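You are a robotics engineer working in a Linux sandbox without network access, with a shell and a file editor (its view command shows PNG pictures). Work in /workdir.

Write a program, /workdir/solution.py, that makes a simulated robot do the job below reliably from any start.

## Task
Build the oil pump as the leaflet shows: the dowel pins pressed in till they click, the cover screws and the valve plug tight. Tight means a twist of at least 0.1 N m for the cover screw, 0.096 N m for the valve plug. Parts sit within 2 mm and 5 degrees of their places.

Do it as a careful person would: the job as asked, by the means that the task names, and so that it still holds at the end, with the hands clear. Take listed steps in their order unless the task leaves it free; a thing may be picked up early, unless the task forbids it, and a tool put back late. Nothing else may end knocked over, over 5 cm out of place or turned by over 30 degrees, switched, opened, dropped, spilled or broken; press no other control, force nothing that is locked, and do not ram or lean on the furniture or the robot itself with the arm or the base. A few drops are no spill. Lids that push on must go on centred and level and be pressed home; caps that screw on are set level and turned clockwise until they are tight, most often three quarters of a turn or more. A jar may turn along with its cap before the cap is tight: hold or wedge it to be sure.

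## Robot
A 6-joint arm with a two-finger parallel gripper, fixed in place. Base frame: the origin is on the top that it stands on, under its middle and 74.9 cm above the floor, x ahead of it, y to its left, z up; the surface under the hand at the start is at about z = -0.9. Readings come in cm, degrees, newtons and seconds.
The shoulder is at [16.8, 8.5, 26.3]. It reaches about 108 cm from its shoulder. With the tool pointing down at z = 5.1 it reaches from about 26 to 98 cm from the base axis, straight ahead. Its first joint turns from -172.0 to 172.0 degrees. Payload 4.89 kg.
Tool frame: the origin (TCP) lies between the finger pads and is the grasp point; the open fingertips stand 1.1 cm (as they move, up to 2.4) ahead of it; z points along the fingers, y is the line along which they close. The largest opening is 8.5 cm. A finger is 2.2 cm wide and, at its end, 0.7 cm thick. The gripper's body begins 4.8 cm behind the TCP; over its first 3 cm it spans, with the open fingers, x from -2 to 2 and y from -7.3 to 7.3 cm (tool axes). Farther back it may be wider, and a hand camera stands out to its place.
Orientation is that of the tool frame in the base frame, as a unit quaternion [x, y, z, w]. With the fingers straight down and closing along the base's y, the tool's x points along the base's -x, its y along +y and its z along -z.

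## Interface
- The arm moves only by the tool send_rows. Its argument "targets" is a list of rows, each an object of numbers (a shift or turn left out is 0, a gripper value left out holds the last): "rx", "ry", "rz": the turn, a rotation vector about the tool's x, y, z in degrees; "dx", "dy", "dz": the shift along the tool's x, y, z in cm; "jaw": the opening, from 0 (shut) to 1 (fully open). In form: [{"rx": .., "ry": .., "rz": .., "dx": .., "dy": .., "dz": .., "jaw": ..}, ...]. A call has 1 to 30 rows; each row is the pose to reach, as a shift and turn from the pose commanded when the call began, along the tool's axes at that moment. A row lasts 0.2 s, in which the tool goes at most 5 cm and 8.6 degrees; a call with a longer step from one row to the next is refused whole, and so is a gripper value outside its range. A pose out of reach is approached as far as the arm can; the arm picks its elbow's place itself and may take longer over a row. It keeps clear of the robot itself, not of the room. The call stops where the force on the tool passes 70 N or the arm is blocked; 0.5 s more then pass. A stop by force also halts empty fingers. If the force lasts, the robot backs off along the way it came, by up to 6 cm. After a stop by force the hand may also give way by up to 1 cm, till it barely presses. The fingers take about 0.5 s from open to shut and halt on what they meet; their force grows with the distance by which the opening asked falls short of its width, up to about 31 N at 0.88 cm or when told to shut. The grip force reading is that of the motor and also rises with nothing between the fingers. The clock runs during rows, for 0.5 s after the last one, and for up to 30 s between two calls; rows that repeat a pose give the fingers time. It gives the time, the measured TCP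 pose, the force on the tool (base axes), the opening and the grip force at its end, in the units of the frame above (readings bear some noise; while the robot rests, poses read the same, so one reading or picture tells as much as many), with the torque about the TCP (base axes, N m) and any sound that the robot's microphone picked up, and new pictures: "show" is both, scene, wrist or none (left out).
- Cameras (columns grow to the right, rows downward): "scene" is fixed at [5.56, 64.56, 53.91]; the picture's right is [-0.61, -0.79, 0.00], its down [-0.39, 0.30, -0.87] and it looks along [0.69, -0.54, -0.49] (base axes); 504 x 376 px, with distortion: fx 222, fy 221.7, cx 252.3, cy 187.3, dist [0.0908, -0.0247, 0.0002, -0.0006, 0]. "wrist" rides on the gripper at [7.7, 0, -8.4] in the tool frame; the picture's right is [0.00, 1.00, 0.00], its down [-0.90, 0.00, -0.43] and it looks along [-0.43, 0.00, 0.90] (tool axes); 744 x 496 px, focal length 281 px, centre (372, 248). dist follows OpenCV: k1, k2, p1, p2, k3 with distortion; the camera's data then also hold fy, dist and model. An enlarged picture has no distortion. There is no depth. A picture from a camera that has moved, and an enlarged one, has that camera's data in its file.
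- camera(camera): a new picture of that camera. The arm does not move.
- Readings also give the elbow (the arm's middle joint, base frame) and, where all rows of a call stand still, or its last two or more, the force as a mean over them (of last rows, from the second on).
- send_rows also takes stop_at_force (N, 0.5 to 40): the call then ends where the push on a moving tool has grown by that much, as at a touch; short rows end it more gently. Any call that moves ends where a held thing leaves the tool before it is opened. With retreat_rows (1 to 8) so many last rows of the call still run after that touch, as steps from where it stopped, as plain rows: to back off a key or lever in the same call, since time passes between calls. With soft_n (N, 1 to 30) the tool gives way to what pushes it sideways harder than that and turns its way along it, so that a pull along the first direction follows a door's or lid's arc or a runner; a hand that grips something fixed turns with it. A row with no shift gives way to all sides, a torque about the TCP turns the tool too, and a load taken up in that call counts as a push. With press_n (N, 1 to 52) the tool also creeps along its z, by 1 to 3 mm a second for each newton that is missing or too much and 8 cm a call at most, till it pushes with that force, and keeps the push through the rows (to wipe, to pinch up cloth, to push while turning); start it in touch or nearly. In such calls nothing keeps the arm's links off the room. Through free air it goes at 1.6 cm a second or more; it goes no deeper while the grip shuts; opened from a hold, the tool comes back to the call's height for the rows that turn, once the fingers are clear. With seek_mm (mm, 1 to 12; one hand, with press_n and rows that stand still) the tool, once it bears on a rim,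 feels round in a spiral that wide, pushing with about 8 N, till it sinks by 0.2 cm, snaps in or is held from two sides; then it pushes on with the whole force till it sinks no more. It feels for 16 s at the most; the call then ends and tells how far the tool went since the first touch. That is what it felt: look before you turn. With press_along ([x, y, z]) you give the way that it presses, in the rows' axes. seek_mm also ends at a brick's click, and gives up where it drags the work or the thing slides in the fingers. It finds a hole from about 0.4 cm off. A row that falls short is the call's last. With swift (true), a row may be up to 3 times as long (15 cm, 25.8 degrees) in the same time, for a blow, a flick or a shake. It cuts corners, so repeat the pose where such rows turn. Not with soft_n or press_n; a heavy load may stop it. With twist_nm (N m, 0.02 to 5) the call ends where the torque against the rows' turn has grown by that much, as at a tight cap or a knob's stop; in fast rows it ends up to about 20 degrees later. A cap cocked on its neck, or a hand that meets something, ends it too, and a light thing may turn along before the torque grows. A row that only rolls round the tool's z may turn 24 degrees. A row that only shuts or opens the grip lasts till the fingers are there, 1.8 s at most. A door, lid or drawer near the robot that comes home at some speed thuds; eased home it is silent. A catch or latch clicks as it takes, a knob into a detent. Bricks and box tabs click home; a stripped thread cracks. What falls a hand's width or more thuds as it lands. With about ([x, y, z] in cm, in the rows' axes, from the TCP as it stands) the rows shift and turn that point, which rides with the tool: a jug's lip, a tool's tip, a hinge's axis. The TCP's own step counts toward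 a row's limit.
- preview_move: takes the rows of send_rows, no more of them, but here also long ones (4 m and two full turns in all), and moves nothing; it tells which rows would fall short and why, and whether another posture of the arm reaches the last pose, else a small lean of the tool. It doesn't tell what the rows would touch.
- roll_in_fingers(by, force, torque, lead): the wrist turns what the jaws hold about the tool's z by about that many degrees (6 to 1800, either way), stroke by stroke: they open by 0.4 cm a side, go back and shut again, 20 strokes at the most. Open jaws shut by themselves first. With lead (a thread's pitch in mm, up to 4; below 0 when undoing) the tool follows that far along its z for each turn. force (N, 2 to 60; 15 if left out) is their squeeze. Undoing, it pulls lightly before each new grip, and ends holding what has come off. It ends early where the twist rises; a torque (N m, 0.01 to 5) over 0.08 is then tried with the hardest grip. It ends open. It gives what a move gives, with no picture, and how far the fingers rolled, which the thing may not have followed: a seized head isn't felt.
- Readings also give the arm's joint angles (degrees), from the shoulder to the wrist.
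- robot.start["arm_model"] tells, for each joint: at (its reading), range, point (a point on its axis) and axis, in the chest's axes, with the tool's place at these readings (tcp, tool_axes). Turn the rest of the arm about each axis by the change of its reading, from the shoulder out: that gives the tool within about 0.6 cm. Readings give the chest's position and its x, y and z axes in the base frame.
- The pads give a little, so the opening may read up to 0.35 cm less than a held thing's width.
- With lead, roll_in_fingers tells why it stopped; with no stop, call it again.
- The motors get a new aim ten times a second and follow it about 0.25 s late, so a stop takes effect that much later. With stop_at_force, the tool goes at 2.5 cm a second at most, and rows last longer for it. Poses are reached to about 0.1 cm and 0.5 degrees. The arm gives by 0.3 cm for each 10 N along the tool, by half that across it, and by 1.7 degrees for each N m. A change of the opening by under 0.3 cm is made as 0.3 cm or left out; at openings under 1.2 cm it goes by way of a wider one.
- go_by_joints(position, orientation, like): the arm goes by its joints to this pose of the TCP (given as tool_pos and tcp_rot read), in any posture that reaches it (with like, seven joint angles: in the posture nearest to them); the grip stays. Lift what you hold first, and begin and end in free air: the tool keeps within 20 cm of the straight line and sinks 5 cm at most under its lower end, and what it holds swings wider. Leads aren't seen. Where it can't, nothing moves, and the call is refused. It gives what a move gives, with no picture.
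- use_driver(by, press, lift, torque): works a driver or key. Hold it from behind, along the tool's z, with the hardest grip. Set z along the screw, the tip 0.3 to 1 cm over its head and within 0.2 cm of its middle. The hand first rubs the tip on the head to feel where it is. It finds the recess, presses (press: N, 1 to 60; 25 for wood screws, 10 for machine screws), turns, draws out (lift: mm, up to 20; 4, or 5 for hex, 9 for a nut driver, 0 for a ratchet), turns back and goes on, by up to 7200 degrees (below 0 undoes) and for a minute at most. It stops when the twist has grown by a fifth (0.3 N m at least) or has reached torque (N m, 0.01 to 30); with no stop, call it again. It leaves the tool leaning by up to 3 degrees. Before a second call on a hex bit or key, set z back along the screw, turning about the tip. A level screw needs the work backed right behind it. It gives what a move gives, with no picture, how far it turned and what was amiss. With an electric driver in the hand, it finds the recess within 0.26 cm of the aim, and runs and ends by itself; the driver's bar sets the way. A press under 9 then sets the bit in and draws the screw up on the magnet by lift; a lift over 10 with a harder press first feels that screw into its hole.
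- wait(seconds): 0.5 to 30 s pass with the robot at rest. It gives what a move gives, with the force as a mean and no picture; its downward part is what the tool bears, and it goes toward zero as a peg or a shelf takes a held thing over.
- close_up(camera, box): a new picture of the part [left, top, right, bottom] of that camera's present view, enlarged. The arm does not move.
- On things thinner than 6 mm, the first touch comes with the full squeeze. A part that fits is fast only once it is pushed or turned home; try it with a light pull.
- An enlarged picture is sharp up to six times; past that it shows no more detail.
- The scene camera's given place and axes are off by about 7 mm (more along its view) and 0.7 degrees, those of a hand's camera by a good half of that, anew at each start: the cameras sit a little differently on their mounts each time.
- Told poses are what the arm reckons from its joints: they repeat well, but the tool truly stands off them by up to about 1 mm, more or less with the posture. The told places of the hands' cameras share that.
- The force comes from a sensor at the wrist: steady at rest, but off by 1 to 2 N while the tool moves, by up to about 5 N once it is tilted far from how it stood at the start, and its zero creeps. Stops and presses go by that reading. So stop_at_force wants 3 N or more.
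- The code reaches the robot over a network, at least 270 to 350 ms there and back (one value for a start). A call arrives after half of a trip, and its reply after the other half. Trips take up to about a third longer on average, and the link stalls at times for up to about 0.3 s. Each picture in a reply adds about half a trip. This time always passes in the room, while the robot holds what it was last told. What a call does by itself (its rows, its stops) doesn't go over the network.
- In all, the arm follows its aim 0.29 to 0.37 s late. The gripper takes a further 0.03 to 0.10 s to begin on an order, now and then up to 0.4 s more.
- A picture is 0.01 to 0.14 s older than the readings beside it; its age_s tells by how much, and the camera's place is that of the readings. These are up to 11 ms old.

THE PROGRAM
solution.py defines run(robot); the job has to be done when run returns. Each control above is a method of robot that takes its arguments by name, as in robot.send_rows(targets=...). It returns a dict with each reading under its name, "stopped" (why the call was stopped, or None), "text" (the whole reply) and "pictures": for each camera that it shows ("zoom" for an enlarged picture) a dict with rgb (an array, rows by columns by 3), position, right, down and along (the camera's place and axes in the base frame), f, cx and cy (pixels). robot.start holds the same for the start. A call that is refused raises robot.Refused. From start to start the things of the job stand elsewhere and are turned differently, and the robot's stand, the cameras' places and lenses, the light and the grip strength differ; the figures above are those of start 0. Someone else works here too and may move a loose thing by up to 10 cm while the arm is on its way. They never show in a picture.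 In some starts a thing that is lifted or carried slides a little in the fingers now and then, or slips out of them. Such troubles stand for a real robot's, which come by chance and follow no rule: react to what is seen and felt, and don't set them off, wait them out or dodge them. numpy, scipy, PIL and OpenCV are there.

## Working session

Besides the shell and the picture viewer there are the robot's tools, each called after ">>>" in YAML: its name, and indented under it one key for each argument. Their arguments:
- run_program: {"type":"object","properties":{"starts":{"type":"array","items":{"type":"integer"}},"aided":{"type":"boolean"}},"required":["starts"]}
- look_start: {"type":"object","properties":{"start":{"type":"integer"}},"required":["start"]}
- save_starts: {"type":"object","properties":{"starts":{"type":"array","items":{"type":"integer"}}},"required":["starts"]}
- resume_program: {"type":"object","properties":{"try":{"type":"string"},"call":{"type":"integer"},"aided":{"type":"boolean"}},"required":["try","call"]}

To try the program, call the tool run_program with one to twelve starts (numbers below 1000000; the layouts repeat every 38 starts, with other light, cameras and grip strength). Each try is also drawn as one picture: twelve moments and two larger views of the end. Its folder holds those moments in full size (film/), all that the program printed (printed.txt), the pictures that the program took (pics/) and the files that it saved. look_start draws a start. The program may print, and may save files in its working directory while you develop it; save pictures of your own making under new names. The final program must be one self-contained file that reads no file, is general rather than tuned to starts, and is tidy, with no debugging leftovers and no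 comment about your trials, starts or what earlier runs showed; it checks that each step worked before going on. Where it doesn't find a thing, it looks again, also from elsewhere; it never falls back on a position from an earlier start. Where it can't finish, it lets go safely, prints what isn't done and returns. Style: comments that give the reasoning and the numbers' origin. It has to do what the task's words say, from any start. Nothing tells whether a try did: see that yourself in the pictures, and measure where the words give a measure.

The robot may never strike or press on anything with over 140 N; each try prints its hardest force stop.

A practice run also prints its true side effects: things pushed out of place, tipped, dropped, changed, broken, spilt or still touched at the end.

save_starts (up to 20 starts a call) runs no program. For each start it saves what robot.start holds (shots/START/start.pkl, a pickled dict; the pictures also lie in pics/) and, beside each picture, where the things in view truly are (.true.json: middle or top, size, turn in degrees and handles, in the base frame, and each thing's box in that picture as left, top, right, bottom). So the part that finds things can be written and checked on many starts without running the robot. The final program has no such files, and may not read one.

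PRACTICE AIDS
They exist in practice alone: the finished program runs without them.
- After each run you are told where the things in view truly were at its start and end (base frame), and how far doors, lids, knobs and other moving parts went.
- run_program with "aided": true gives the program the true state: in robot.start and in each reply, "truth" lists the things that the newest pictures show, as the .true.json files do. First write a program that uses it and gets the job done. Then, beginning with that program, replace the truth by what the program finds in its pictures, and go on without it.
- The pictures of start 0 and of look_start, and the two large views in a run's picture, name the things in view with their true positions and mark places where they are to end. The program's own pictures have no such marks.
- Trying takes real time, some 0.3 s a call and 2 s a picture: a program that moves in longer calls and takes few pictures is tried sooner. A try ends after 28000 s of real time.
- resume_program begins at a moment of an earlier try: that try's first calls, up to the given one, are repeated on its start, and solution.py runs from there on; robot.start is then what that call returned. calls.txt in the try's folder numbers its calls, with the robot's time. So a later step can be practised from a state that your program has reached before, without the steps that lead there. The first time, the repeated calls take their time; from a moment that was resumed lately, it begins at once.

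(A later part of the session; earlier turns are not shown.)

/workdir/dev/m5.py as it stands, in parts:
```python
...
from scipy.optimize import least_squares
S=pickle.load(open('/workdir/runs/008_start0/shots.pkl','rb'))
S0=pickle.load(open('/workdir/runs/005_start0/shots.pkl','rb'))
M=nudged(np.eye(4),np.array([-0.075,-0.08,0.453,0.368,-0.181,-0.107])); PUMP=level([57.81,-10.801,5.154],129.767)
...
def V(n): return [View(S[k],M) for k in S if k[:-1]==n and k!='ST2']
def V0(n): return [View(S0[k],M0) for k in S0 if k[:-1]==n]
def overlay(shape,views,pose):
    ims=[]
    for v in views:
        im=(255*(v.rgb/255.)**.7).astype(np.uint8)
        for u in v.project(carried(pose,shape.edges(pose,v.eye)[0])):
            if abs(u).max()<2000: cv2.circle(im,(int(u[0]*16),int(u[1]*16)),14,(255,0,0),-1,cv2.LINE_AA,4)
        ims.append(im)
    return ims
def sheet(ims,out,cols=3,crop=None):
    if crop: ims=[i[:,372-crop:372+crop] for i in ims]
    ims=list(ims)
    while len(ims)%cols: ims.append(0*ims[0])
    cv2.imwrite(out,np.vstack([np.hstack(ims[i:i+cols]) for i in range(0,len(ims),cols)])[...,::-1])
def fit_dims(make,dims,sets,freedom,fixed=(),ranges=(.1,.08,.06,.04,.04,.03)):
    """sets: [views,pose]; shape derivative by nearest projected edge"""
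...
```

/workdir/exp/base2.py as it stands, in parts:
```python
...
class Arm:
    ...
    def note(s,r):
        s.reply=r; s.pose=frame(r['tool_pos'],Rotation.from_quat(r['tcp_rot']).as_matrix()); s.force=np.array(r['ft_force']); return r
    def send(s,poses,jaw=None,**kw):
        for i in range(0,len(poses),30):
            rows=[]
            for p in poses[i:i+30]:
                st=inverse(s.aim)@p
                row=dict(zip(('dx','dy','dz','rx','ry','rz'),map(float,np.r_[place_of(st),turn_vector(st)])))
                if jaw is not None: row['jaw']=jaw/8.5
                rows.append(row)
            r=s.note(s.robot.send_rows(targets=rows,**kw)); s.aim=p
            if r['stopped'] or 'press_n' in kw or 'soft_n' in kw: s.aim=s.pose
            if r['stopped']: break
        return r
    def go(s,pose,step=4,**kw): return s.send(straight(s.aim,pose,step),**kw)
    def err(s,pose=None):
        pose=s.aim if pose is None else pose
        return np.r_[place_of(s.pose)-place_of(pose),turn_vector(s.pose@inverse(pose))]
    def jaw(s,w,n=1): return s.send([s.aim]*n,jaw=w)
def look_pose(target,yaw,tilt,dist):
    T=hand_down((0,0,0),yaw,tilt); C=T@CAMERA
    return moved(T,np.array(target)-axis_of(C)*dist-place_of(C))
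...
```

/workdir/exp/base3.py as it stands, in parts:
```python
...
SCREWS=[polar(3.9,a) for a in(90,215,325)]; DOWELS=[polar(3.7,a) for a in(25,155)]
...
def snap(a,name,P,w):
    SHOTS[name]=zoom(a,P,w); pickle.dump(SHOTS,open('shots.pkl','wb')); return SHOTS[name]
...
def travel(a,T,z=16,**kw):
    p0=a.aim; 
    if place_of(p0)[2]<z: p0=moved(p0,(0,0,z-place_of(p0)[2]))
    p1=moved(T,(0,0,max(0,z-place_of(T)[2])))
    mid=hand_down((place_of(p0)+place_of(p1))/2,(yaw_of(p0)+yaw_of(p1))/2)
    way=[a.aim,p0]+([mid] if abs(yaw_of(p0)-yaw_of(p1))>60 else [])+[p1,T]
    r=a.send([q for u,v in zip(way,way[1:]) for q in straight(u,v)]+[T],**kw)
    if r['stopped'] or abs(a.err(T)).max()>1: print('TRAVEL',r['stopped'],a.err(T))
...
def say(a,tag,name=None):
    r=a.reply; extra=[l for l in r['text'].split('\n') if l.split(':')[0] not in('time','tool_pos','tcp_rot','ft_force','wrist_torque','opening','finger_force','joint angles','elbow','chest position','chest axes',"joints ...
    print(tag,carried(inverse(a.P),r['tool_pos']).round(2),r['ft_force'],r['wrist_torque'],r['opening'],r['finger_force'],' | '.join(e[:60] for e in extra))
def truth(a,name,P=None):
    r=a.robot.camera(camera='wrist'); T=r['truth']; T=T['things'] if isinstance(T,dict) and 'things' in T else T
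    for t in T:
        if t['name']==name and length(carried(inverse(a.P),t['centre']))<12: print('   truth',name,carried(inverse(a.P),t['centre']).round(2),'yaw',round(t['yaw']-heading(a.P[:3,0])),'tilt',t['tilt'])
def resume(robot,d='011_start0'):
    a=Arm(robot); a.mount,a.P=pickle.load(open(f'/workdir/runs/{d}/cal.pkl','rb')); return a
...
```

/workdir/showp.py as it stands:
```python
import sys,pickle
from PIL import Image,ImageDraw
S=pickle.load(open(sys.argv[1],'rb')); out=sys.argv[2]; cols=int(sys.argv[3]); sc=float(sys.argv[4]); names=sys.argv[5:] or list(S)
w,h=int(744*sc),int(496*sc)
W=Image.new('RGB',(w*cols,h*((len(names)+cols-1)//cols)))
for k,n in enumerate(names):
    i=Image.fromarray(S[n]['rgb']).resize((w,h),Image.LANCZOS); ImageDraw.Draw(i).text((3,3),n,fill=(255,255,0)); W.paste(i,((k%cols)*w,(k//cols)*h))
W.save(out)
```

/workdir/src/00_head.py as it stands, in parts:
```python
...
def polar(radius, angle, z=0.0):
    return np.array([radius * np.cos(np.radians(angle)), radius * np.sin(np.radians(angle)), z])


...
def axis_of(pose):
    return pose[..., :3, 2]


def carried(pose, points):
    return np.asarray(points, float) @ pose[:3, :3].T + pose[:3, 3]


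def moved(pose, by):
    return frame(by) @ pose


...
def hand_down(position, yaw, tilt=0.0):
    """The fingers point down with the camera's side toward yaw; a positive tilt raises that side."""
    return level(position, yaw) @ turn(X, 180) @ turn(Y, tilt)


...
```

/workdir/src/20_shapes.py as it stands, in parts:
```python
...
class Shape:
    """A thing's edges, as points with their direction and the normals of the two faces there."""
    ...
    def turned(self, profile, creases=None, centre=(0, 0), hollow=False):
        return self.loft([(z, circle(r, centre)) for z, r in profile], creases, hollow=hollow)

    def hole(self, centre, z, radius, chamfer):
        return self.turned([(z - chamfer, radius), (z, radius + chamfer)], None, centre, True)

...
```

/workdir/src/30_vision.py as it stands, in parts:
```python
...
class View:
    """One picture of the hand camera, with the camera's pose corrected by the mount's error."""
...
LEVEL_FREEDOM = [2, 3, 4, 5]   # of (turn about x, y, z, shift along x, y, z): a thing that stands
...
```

View /workdir/pics/m.png

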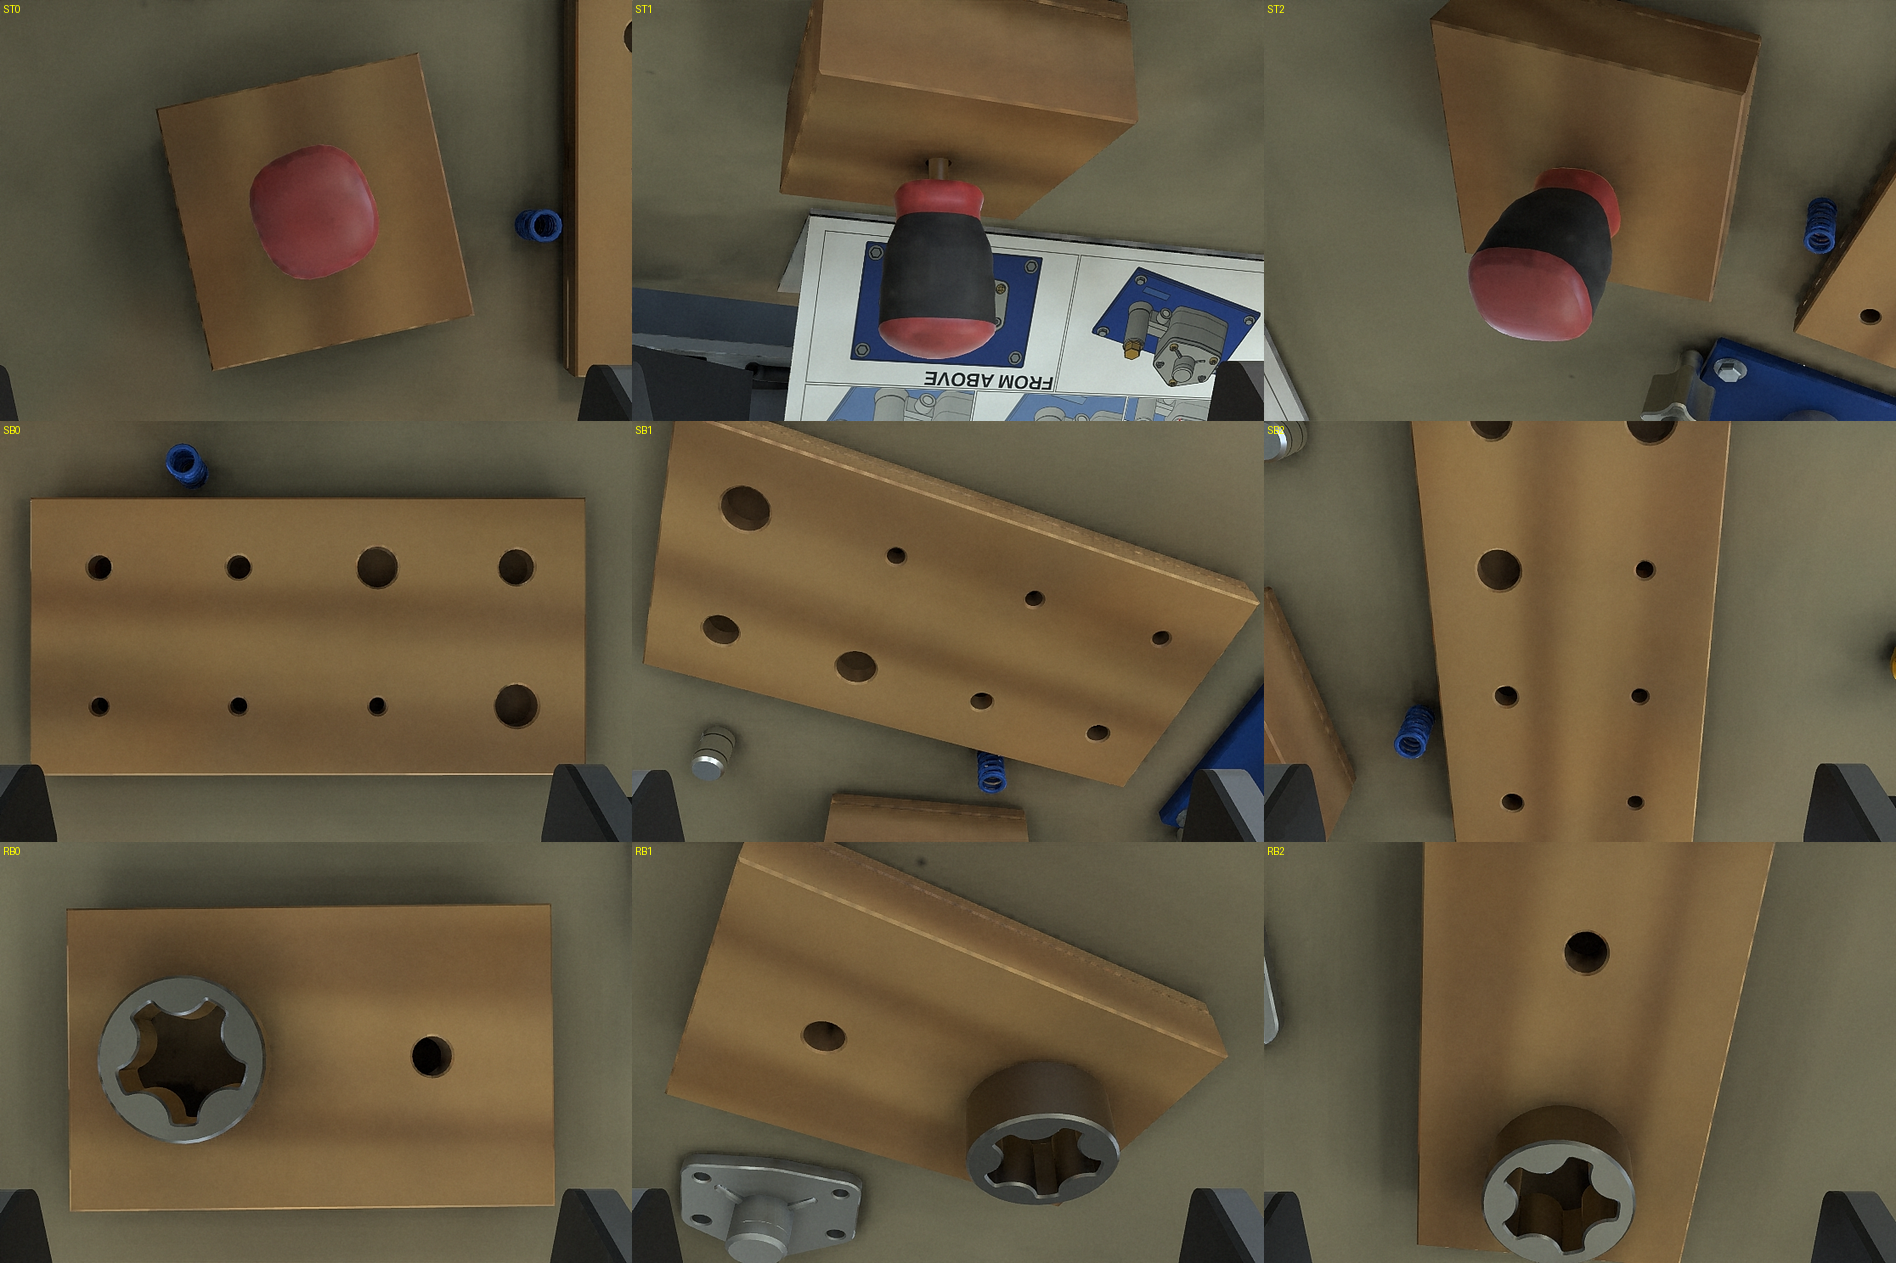

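```bash
cd /workdir && python3 - <<'EOF'
s=open('exp/base2.py').read()
s=s.replace("            if r['stopped']: break","            if abs(s.err()).max()>1: print('SHORT',s.err(),r['text'][-300:]); s.aim=s.pose\n            if r['stopped']: break")
open('exp/base2.py','w').write(s)
EOF
cat > exp/e12.py <<'EOF'
def run(robot):
    a=resume(robot); P=a.P; D=np.array([33.7,-3.2,7.0])
    for k,(y,t) in enumerate(((180,25),(150,-10),(110,-25),(60,-30),(25,-30),(70,5),(180,55),(230,55),(270,60))):
        travel(a,look_pose(D,y,t,24),20,jaw=8.5); snap(a,f'D{k}',D,14)
    G=hand_down((33.6,-3.35,9.7-2.8+2.3),148); travel(a,moved(G,(0,0,5)),20,jaw=5.5); a.go(G,step=.5,stop_at_force=5); snap(a,'H0',carried(a.pose,(0,0,3)),14); a.jaw(0); say(a,'grip'); snap(a,'H1',carried(a.pose,(0,0,3)),14)
    a.go(moved(G,(0,0,6)),step=.5,stop_at_force=12); say(a,'lift'); snap(a,'H2',carried(a.pose,(0,0,3)),14); snap(a,'H3',carried(a.pose,(0,0,8)),5)
EOF
cat src/00_head.py src/20_shapes.py src/30_vision.py exp/base2.py exp/base3.py exp/e12.py > solution.py
```

```text
(no output)
```

>>> resume_program:
  try: "012_start0"
  call: 166
  aided: true

```text
start 0: the program ran to its end; ended at 395 s after 26 calls; force stops 0; side effects: op driver is still touched; picture: runs/017_start0/film.png
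truly, at the start (base frame, cm): outer rotor middle [73.5, -28.9, 3.2], turned 143.0 degrees; inner rotor middle [46.1, -8.0, 2.0], turned -86.0 degrees; pump cover middle [58.0, -32.4, 0.6], turned 138.0 degrees; relief plunger middle [30.5, 8.3, 0.1], turned -161.0 degrees; relief spring middle [40.3, 1.8, 0.2], turned 131.0 degrees; dowel pin middle [60.7, 2.5, -0.5], turned -45.0 degrees; cover screw middle [55.8, 28.5, -0.5], turned 174.0 degrees; cover screw middle [31.1, 21.6, -0.5], turned -179.0 degrees; cover screw middle [28.3, 19.6, -0.5], turned 87.0 degrees; valve plug middle [53.3, 16.6, 0.2], turned -84.0 degrees; leaflet middle [32.8, -36.0, 12.4], turned 143.0 degrees; stubby screwdriver middle [33.5, -3.5, 4.7], turned -123.0 degrees; screwdriver stand middle [33.7, -3.2, 1.2], turned 142.0 degrees
truly, at the end (base frame, cm): pump cover middle [57.3, -11.2, 6.6], turned 130.0 degrees; relief plunger middle [30.5, 8.3, 0.1], turned -161.0 degrees; relief spring middle [40.3, 1.8, 0.2], turned 131.0 degrees; dowel pin middle [58.8, -14.3, 5.2], turned -57.0 degrees; cover screw middle [54.9, -13.2, 5.7], turned -157.0 degrees; valve plug middle [53.3, 16.6, 0.2], turned -84.0 degrees; stubby screwdriver middle [33.4, -3.6, 10.7], turned -129.0 degrees; screwdriver stand middle [33.6, -3.2, 1.2], turned 142.0 degrees; screw block middle [42.2, 9.2, 0.0], turned 130.0 degrees; leaflet middle [32.8, -36.0, 12.4], turned 143.0 degrees
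SHORT [ 0.373 -0.097  0.528  0.535  1.69   1.171] 21, 55.6]
out of reach, approached as far as the arm can: row 8 (row 8: the arm would meet the robot's body; short by 0.4 cm and 2.0 degrees)
joints allow a turn about the tool's z of: [180.0, -160.0]
chest position: [0.02, -0.02, 26.3]
chest axes: [[1.0, 0.0, 0.0], [0.0, 1.0, 0.0], [0.0, 0.0, 1.0]]
TRAVEL None [ 0.373 -0.097  0.528  0.535  1.69   1.171]
grip [21.32 13.53  4.14] [-0.1, -0.2, -0.7] [0.13, 0.01, 0.0] 3.2 31.4 mean force: [-0.06, -0.22, 0.56]
lift [21.31 13.54 10.14] [0.3, -0.3, -2.1] [0.04, 0.06, -0.01] 3.17 31.1
```

```bash
cd /workdir && tail -1 runs/017_start0/calls.txt; python3 showp.py runs/017_start0/shots.pkl pics/m.png 4 0.62
```

```text
192 394.4 s close_up
```

View /workdir/pics/m.png

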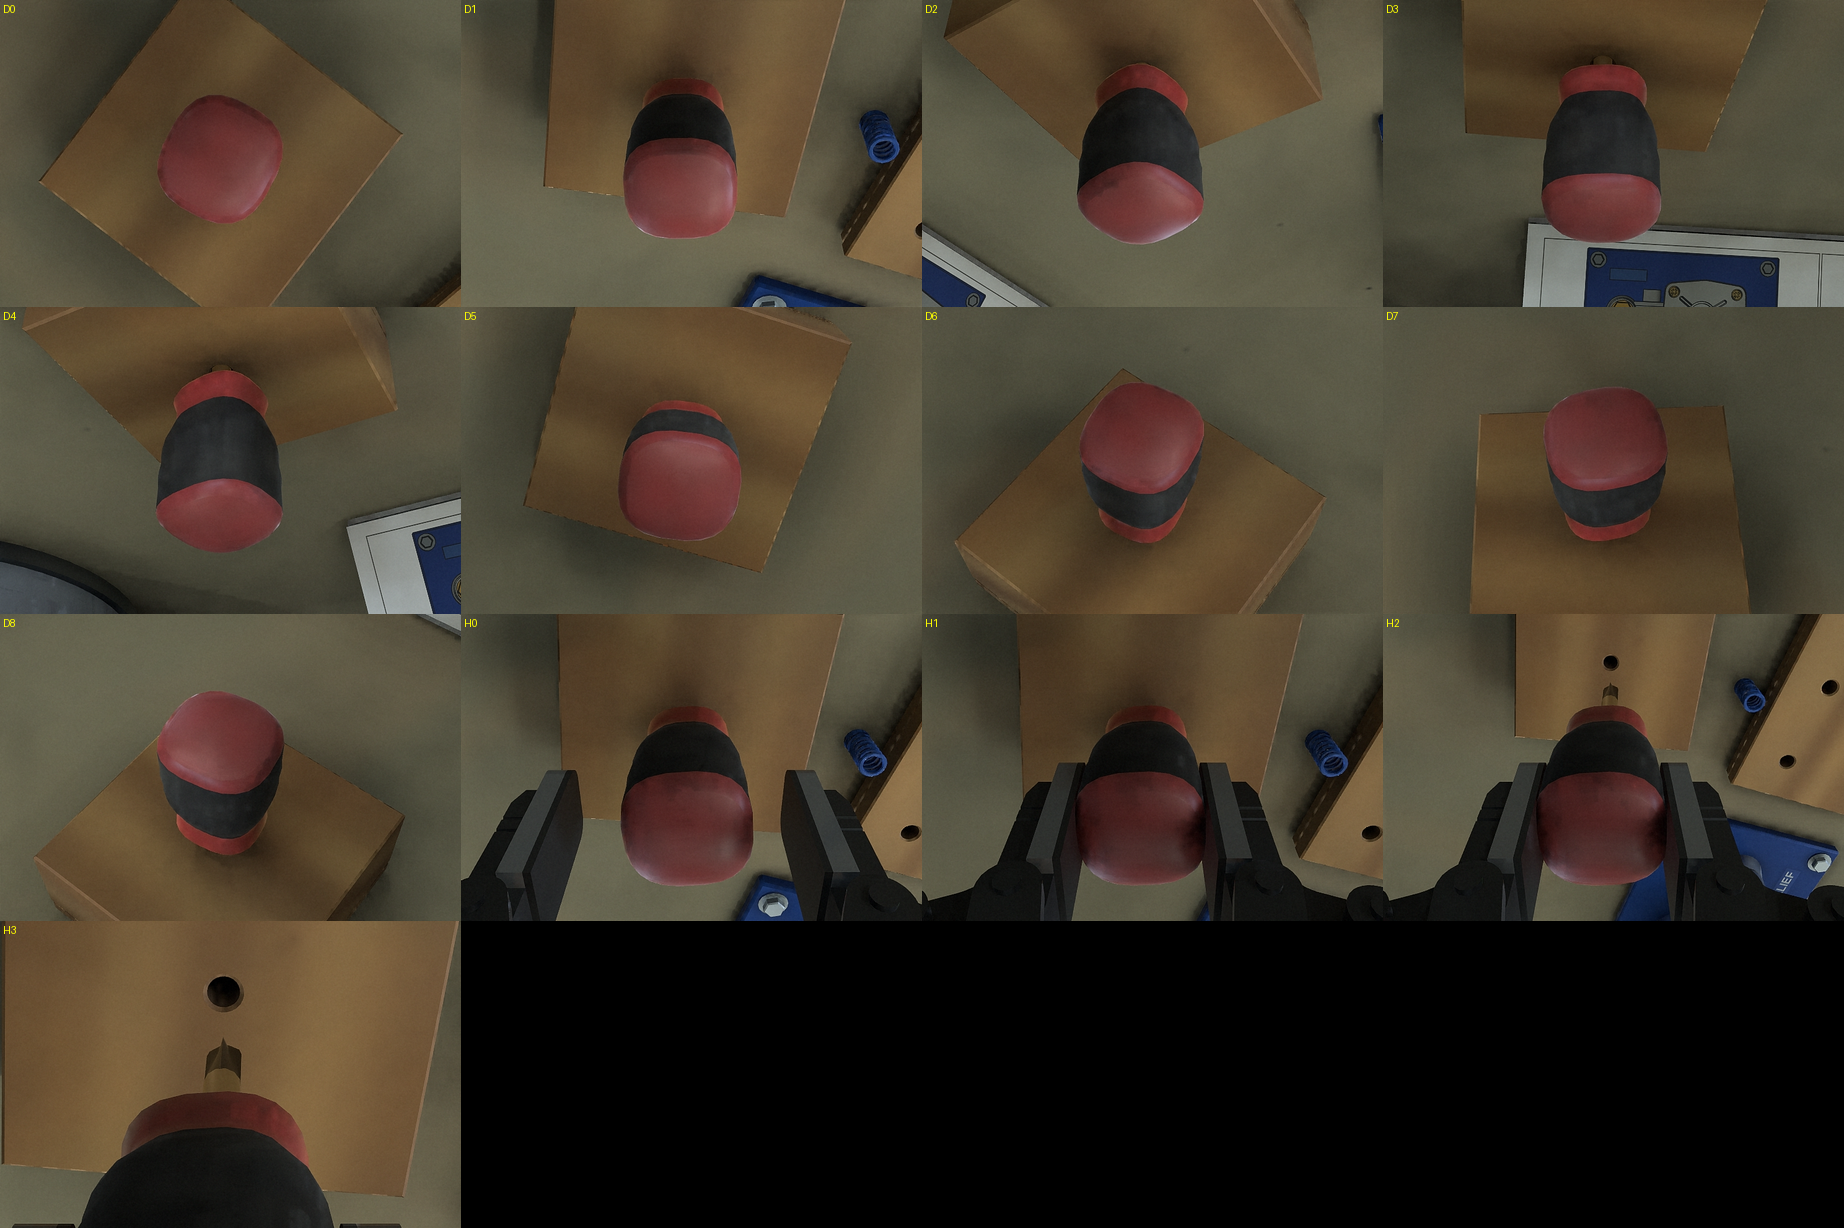

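```bash
cd /workdir && cat > exp/e13.py <<'EOF'
def run(robot):
    a=resume(robot); P=a.P
    S=carried(P,SCREWS[0]); top=1.75
    for k in range(6):
        T=hand_down(S+(0,0,top+.6+9.4),180)
        travel(a,T,21 if k==0 else 17); snap(a,f'a{k}',carried(a.pose,(0,0,9)),6); t=a.reply['time']
        r=a.note(robot.use_driver(by=3000,press=10,torque=.2)); a.aim=a.pose; say(a,'drive'); print(r['time']-t,r['joint angles'][-1],axis_of(a.pose)); snap(a,f'b{k}',carried(a.pose,(0,0,9)),6); truth(a,'cover screw')
        if k==0 or r['stopped']: print({k:v for k,v in r.items() if k not in('text','truth','pictures','chest axes','chest position','elbow','joint angles')})
        if r['stopped']: break
EOF
cat src/00_head.py src/20_shapes.py src/30_vision.py exp/base2.py exp/base3.py exp/e13.py > solution.py
```

```text
(no output)
```

>>> resume_program:
  try: "017_start0"
  call: 192
  aided: true

```text
start 0: the program crashed; ended at 399 s after 3 calls; force stops 0; side effects: op driver is still touched; picture: runs/018_start0/film.png
truly, at the start (base frame, cm): outer rotor middle [73.5, -28.9, 3.2], turned 143.0 degrees; inner rotor middle [46.1, -8.0, 2.0], turned -86.0 degrees; pump cover middle [58.0, -32.4, 0.6], turned 138.0 degrees; relief plunger middle [30.5, 8.3, 0.1], turned -161.0 degrees; relief spring middle [40.3, 1.8, 0.2], turned 131.0 degrees; dowel pin middle [60.7, 2.5, -0.5], turned -45.0 degrees; cover screw middle [55.8, 28.5, -0.5], turned 174.0 degrees; cover screw middle [31.1, 21.6, -0.5], turned -179.0 degrees; cover screw middle [28.3, 19.6, -0.5], turned 87.0 degrees; valve plug middle [53.3, 16.6, 0.2], turned -84.0 degrees; leaflet middle [32.8, -36.0, 12.4], turned 143.0 degrees; stubby screwdriver middle [33.5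, -3.5, 4.7], turned -123.0 degrees; screwdriver stand middle [33.7, -3.2, 1.2], turned 142.0 degrees
truly, at the end (base frame, cm): pump cover middle [57.3, -11.2, 6.6], turned 130.0 degrees; relief plunger middle [30.5, 8.3, 0.1], turned -161.0 degrees; relief spring middle [40.3, 1.8, 0.2], turned 131.0 degrees; dowel pin middle [54.5, -9.3, 5.2], turned 155.0 degrees; cover screw middle [54.9, -13.2, 5.7], turned -157.0 degrees; valve plug middle [53.3, 16.6, 0.2], turned -84.0 degrees; stubby screwdriver middle [54.7, -13.5, 12.4], turned -95.0 degrees; rotor block middle [71.4, -25.8, 0.6], turned 123.0 degrees; screwdriver stand middle [33.6, -3.2, 1.2], turned 142.0 degrees; screw block middle [42.2, 9.2, 0.0], turned 130.0 degrees; leaflet middle [32.8, -36.0, 12.4], turned 143.0 degrees
Traceback (most recent call last):
  File "solution.py", line 584, in run
    r=a.note(robot.use_driver(by=3000,press=10,torque=.2)); a.aim=a.pose; say(a,'drive'); print(r['time']-t,r['joint angles'][-1],axis_of(a.pose)); snap(a,f'b{k}',carried(a.pose,(0,0,9)),6); truth(a,'cover screw')
             ~~~~~~~~~~~~~~~~^^^^^^^^^^^^^^^^^^^^^^^^^^^^
Refused: null is not a number from 0 to 20
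```

```bash
cd /workdir && tail -1 runs/018_start0/calls.txt; python3 showp.py runs/018_start0/shots.pkl pics/m.png 4 0.55
```

```text
194 398.2 s close_up
```

View /workdir/pics/m.png

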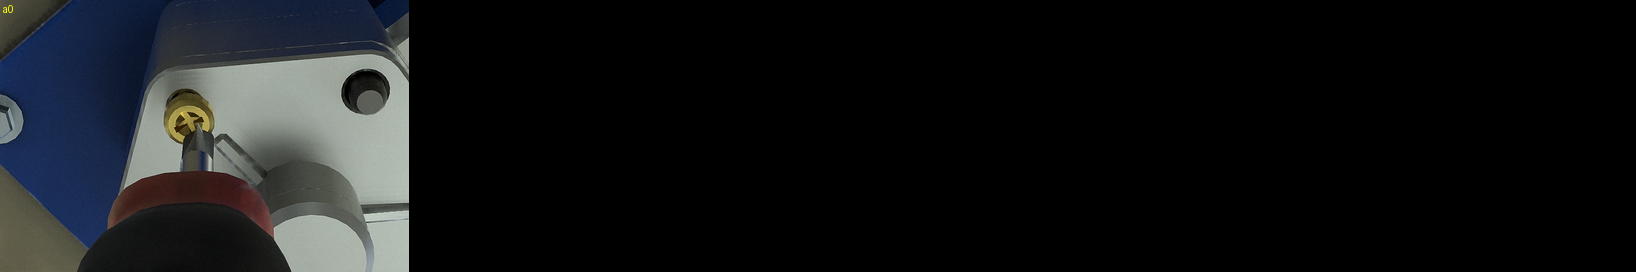

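```bash
cd /workdir && cat > dev/m8.py <<'EOF'
exec(open('/workdir/dev/m5.py').read().split("if __name__")[0])
import json,glob
def load(d,pat='*zoom'):
    out=[]
    for f in sorted(glob.glob(f'/workdir/runs/{d}/pics/{pat}.json')):
        j=json.load(open(f)); j['rgb']=cv2.imread(f[:-4]+'png')[...,::-1].copy(); j['file']=f; out.append(j)
    return out
if __name__=='__main__':
  print(list(load('011_start0')[0].items())[:9])
  def mk(tx,ty,tz,rs,a1,rd,a2):
    sh=Shape(.08).hole((0,0),0,2.6,.12)
    for a in (90,180+a1*10,360-a1*10): sh.hole(polar(rs,a),0,.315,.115)
    for a in (a2*10,180-a2*10): sh.hole(polar(rd,a),0,.43,.115)
    return sh.turned([(-1,1.44),(tz-.11,1.44),(tz,1.33)],[0,1,1],(tx,ty)).hole((tx,ty),tz,.76,.15)
  d=dict(tx=8.29,ty=0,tz=.8,rs=3.9,a1=3.5,rd=3.7,a2=2.5)
  sets=[[V('pump')+V('top')+V('tower'),PUMP]]; sh,_=fit_dims(mk,d,sets,LEVEL_FREEDOM); ims=overlay(sh,*sets[0])[:2]
  sets=[[V0('pump'),PUMP0]]; sh,_=fit_dims(mk,d,sets,LEVEL_FREEDOM); ims+=overlay(sh,*sets[0])[:2]
  mount,P=pickle.load(open('/workdir/runs/011_start0/cal.pkl','rb')); L=pickle.load(open('/workdir/runs/016_start0/shots.pkl','rb'))
  ims+=overlay(sh,[View(L['PL3'],mount),View(L['PG2'],mount)],P)
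  sheet(ims,'/workdir/pics/m.png',2)
EOF
python3 dev/m8.py
```

```text
[('position', [57.63, -10.72, 24.15]), ('right', [0.0003, 1.0, 0.002]), ('down', [1.0, -0.0003, 0.0075]), ('along', [0.0075, 0.002, -1.0]), ('f', 1005.9), ('cx', 375.6), ('cy', 248.0), ('age_s', 0.029), ('rgb', array([[[ 68,  66,  53],
        [ 63,  61,  48],
        [ 62,  60,  47],
        ...,
        [109, 115, 105],
        [110, 117, 108],
        [111, 118, 109]],

       [[ 63,  62,  46],
        [ 67,  65,  51],
        [ 68,  65,  52],
        ...,
        [110, 116, 108],
        [110, 116, 108],
        [111, 116, 108]],

       [[ 62,  62,  44],
        [ 66,  63,  50],
        [ 67,  65,  52],
        ...,
        [111, 118, 109],
        [110, 117, 107],
        [111, 117, 107]],

       ...,

       [[ 76,  72,  58],
        [ 74,  71,  54],
        [ 74,  72,  55],
        ...,
        [ 21,  22,  24],
        [ 22,  21,  23],
        [ 22,  23,  25]],

       [[ 72,  68,  54],
        [ 72,  67,  52],
        [ 73,  69,  54],
        ...,
        [ 22,  22,  23],
        [ 24,  22,  22],
        [ 22,  23,  22]],

       [[ 74,  73,  55],
        [ 73,  71,  54],
        [ 74,  71,  55],
        ...,
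        [ 21,  21,  21],
        [ 22,  21,  21],
        [ 19,  19,  20]]], shape=(496, 744, 3), dtype=uint8))]
{'tx': 8.286, 'ty': 0.0, 'tz': 0.803, 'rs': 3.9, 'a1': 3.503, 'rd': 3.692, 'a2': 2.498}
    [ 57.809 -10.802   5.159] [0. 0. 1.] 129.8 agree 0.738
{'tx': 8.29, 'ty': 0.0, 'tz': 0.8, 'rs': 3.901, 'a1': 3.502, 'rd': 3.695, 'a2': 2.502}
    [ 57.756 -10.659   5.163] [0. 0. 1.] 130.0 agree 0.804
```

View /workdir/pics/m.png

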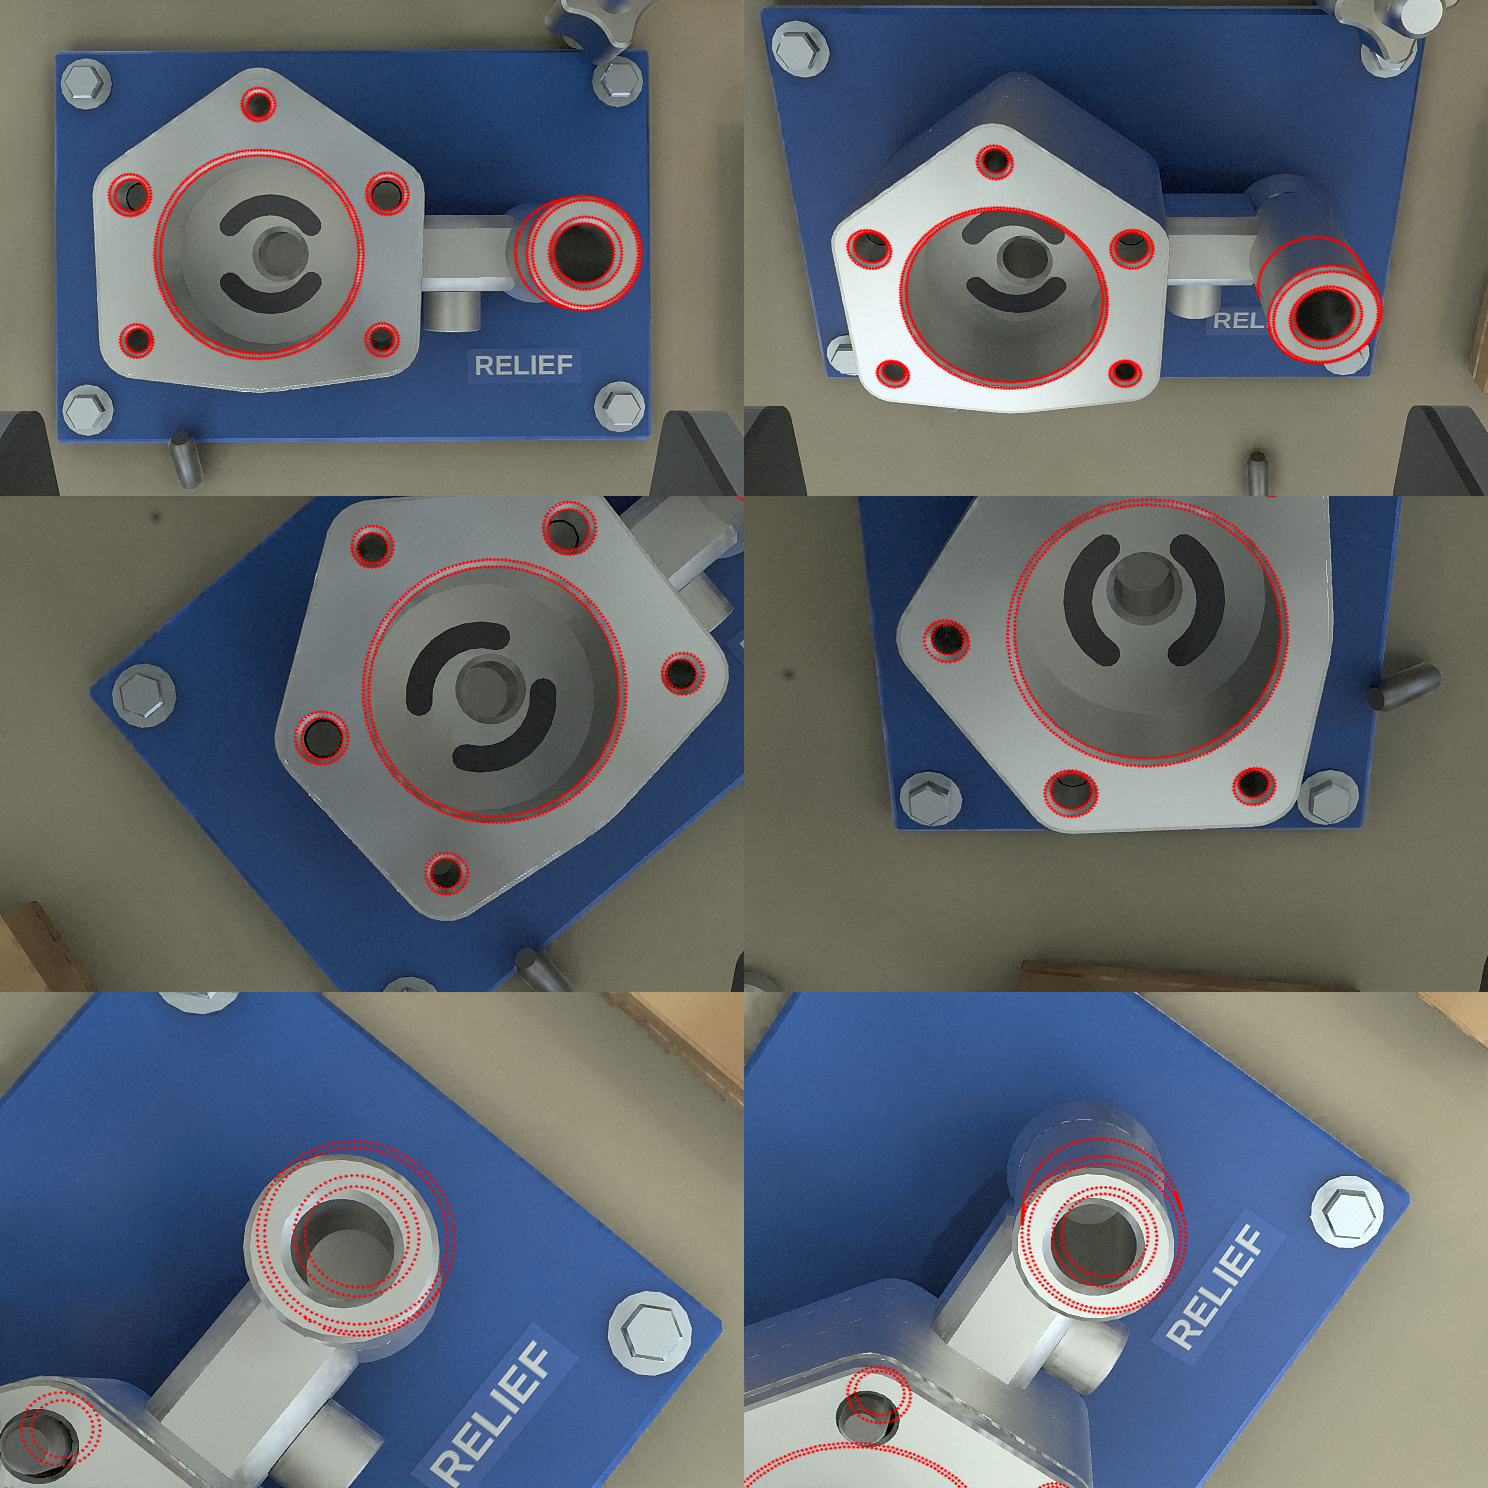

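```bash
cd /workdir && cat > dev/m9.py <<'EOF'
exec(open('/workdir/dev/m8.py').read().split("if __name__=='__main__':\n  print")[0])
ims=[]
for d in ('009_start0','010_start0','011_start0'):
    p=load(d,'000_wrist')[0]; ims.append(cv2.resize(p['rgb'][290:370,210:290],(480,480),interpolation=cv2.INTER_CUBIC))
def back(p):
    xs,ys=np.meshgrid(np.linspace(-.12,.12,480),np.linspace(.05,.29,480)); return cv2.remap(p['rgb'],np.float32(xs*p['f']+p['cx']),np.float32(ys*p['f']+p['cy']),cv2.INTER_LINEAR)
for d,k in (('011','dw5'),('013','r1'),('016','SP1')):
    ims.append(back(pickle.load(open(f'/workdir/runs/{d}_start0/shots.pkl','rb'))[k]))
for im in ims: im[:]=255*(im/255)**.6; im[::60]=(255,0,0); im[:,::60]=(255,0,0)
sheet(ims,'/workdir/pics/m.png',3)
EOF
python3 dev/m9.py
```

```text
(no output)
```

View /workdir/pics/m.png

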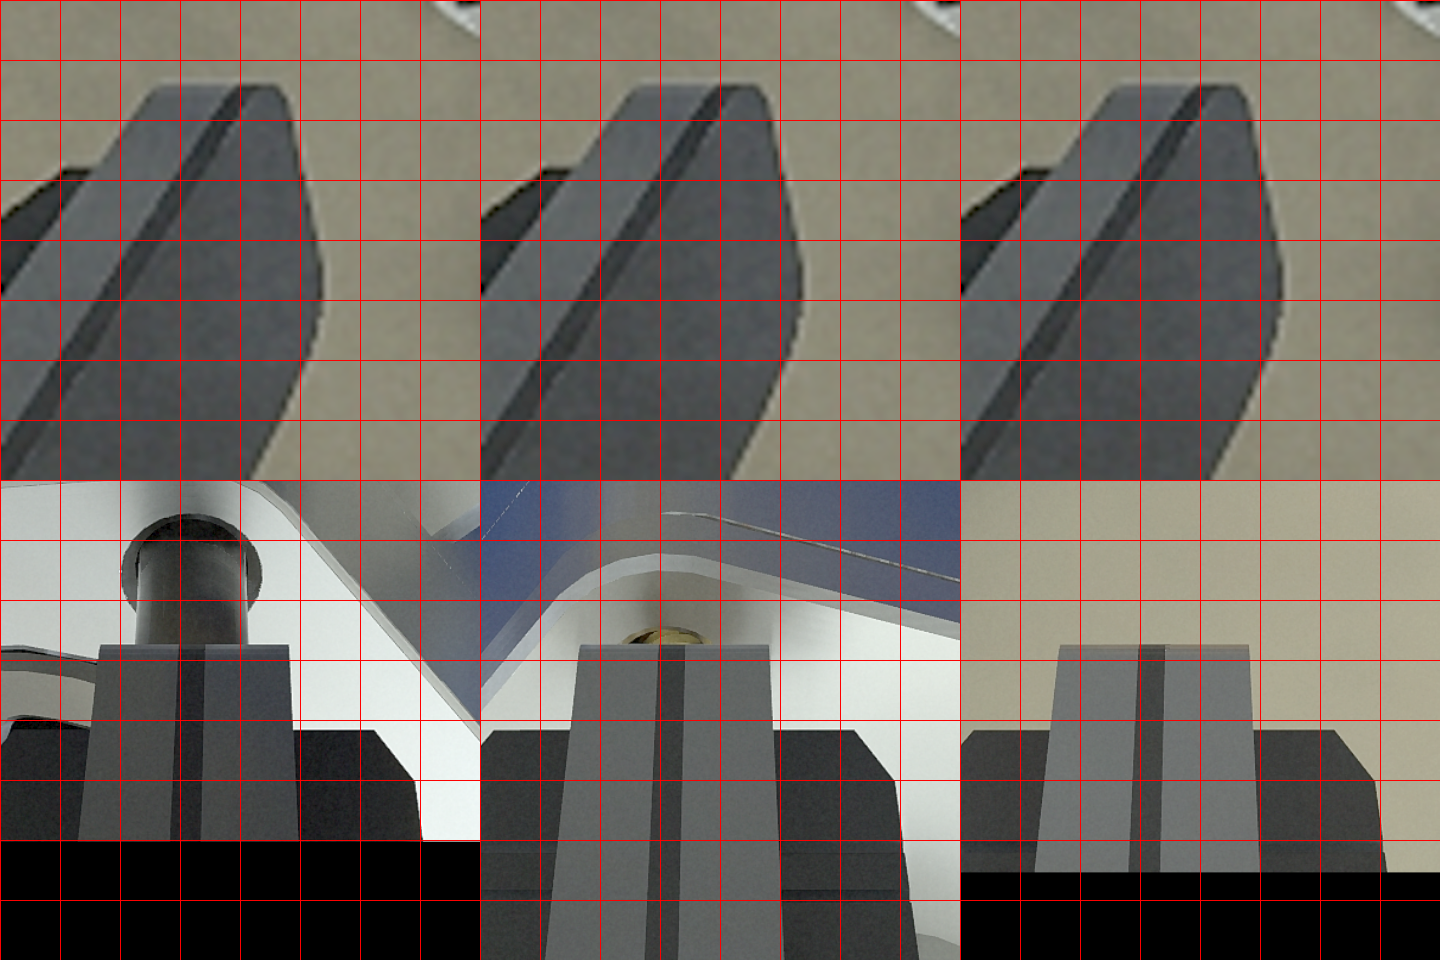

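```bash
cd /workdir && cat > dev/m9.py <<'EOF'
exec(open('/workdir/dev/m8.py').read().split("if __name__=='__main__':\n  print")[0])
ims=[]
for f in ['runs/005_start0','runs/008_start0','runs/011_start0','shots/0','shots/1','shots/2','runs/007_start2','shots/3']:
    im=cv2.imread(f'/workdir/{f}/pics/000_wrist.png')[...,::-1]; im=np.hstack([im[290:340,210:280],im[290:340,460:530]]); im=cv2.resize(im,None,fx=6,fy=6,interpolation=cv2.INTER_CUBIC)
    im[:]=255*(im/255)**.6; im[::60]=(255,0,0); im[:,::60]=(255,0,0); cv2.putText(im,f,(5,20),0,.7,(255,255,0),2); ims.append(im)
    j=json.load(open(f'/workdir/{f}/pics/000_wrist.json')); print(f,j)
sheet(ims,'/workdir/pics/m.png',2)
EOF
python3 dev/m9.py
```

```text
runs/005_start0 {'position': [31.47, -20.57, 42.47], 'right': [-0.0012, 1.0, 0.001], 'down': [0.9028, 0.0007, 0.4302], 'along': [0.4302, 0.0014, -0.9028], 'f': 281.2, 'cx': 372.0, 'cy': 248.0, 'age_s': 0.05}
runs/008_start0 {'position': [31.47, -20.57, 42.47], 'right': [-0.0012, 1.0, 0.001], 'down': [0.9028, 0.0007, 0.4302], 'along': [0.4302, 0.0014, -0.9028], 'f': 281.2, 'cx': 372.0, 'cy': 248.0, 'age_s': 0.05}
runs/011_start0 {'position': [31.47, -20.57, 42.47], 'right': [-0.0012, 1.0, 0.001], 'down': [0.9028, 0.0007, 0.4302], 'along': [0.4302, 0.0014, -0.9028], 'f': 281.2, 'cx': 372.0, 'cy': 248.0, 'age_s': 0.05}
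shots/0 {'position': [31.47, -20.57, 42.47], 'right': [-0.0012, 1.0, 0.001], 'down': [0.9028, 0.0007, 0.4302], 'along': [0.4302, 0.0014, -0.9028], 'f': 281.2, 'cx': 372.0, 'cy': 248.0, 'age_s': 0.05}
shots/1 {'position': [43.25, 26.8, 35.05], 'right': [-0.0, 1.0, 0.0003], 'down': [0.9027, -0.0001, 0.4304], 'along': [0.4304, 0.0003, -0.9027], 'f': 281.2, 'cx': 372.0, 'cy': 248.0, 'age_s': 0.044}
shots/2 {'position': [42.78, -38.36, 34.86], 'right': [-0.0005, 1.0, -0.0002], 'down': [0.9031, 0.0005, 0.4294], 'along': [0.4294, 0.0001, -0.9031], 'f': 281.2, 'cx': 372.0, 'cy': 248.0, 'age_s': 0.05}
runs/007_start2 {'position': [42.78, -38.36, 34.86], 'right': [-0.0005, 1.0, -0.0002], 'down': [0.9031, 0.0005, 0.4294], 'along': [0.4294, 0.0001, -0.9031], 'f': 281.2, 'cx': 372.0, 'cy': 248.0, 'age_s': 0.05}
shots/3 {'position': [35.24, -42.45, 42.52], 'right': [-0.0015, 1.0, -0.0003], 'down': [0.9022, 0.0014, 0.4314], 'along': [0.4314, 0.0004, -0.9022], 'f': 281.2, 'cx': 372.0, 'cy': 248.0, 'age_s': 0.044}
```

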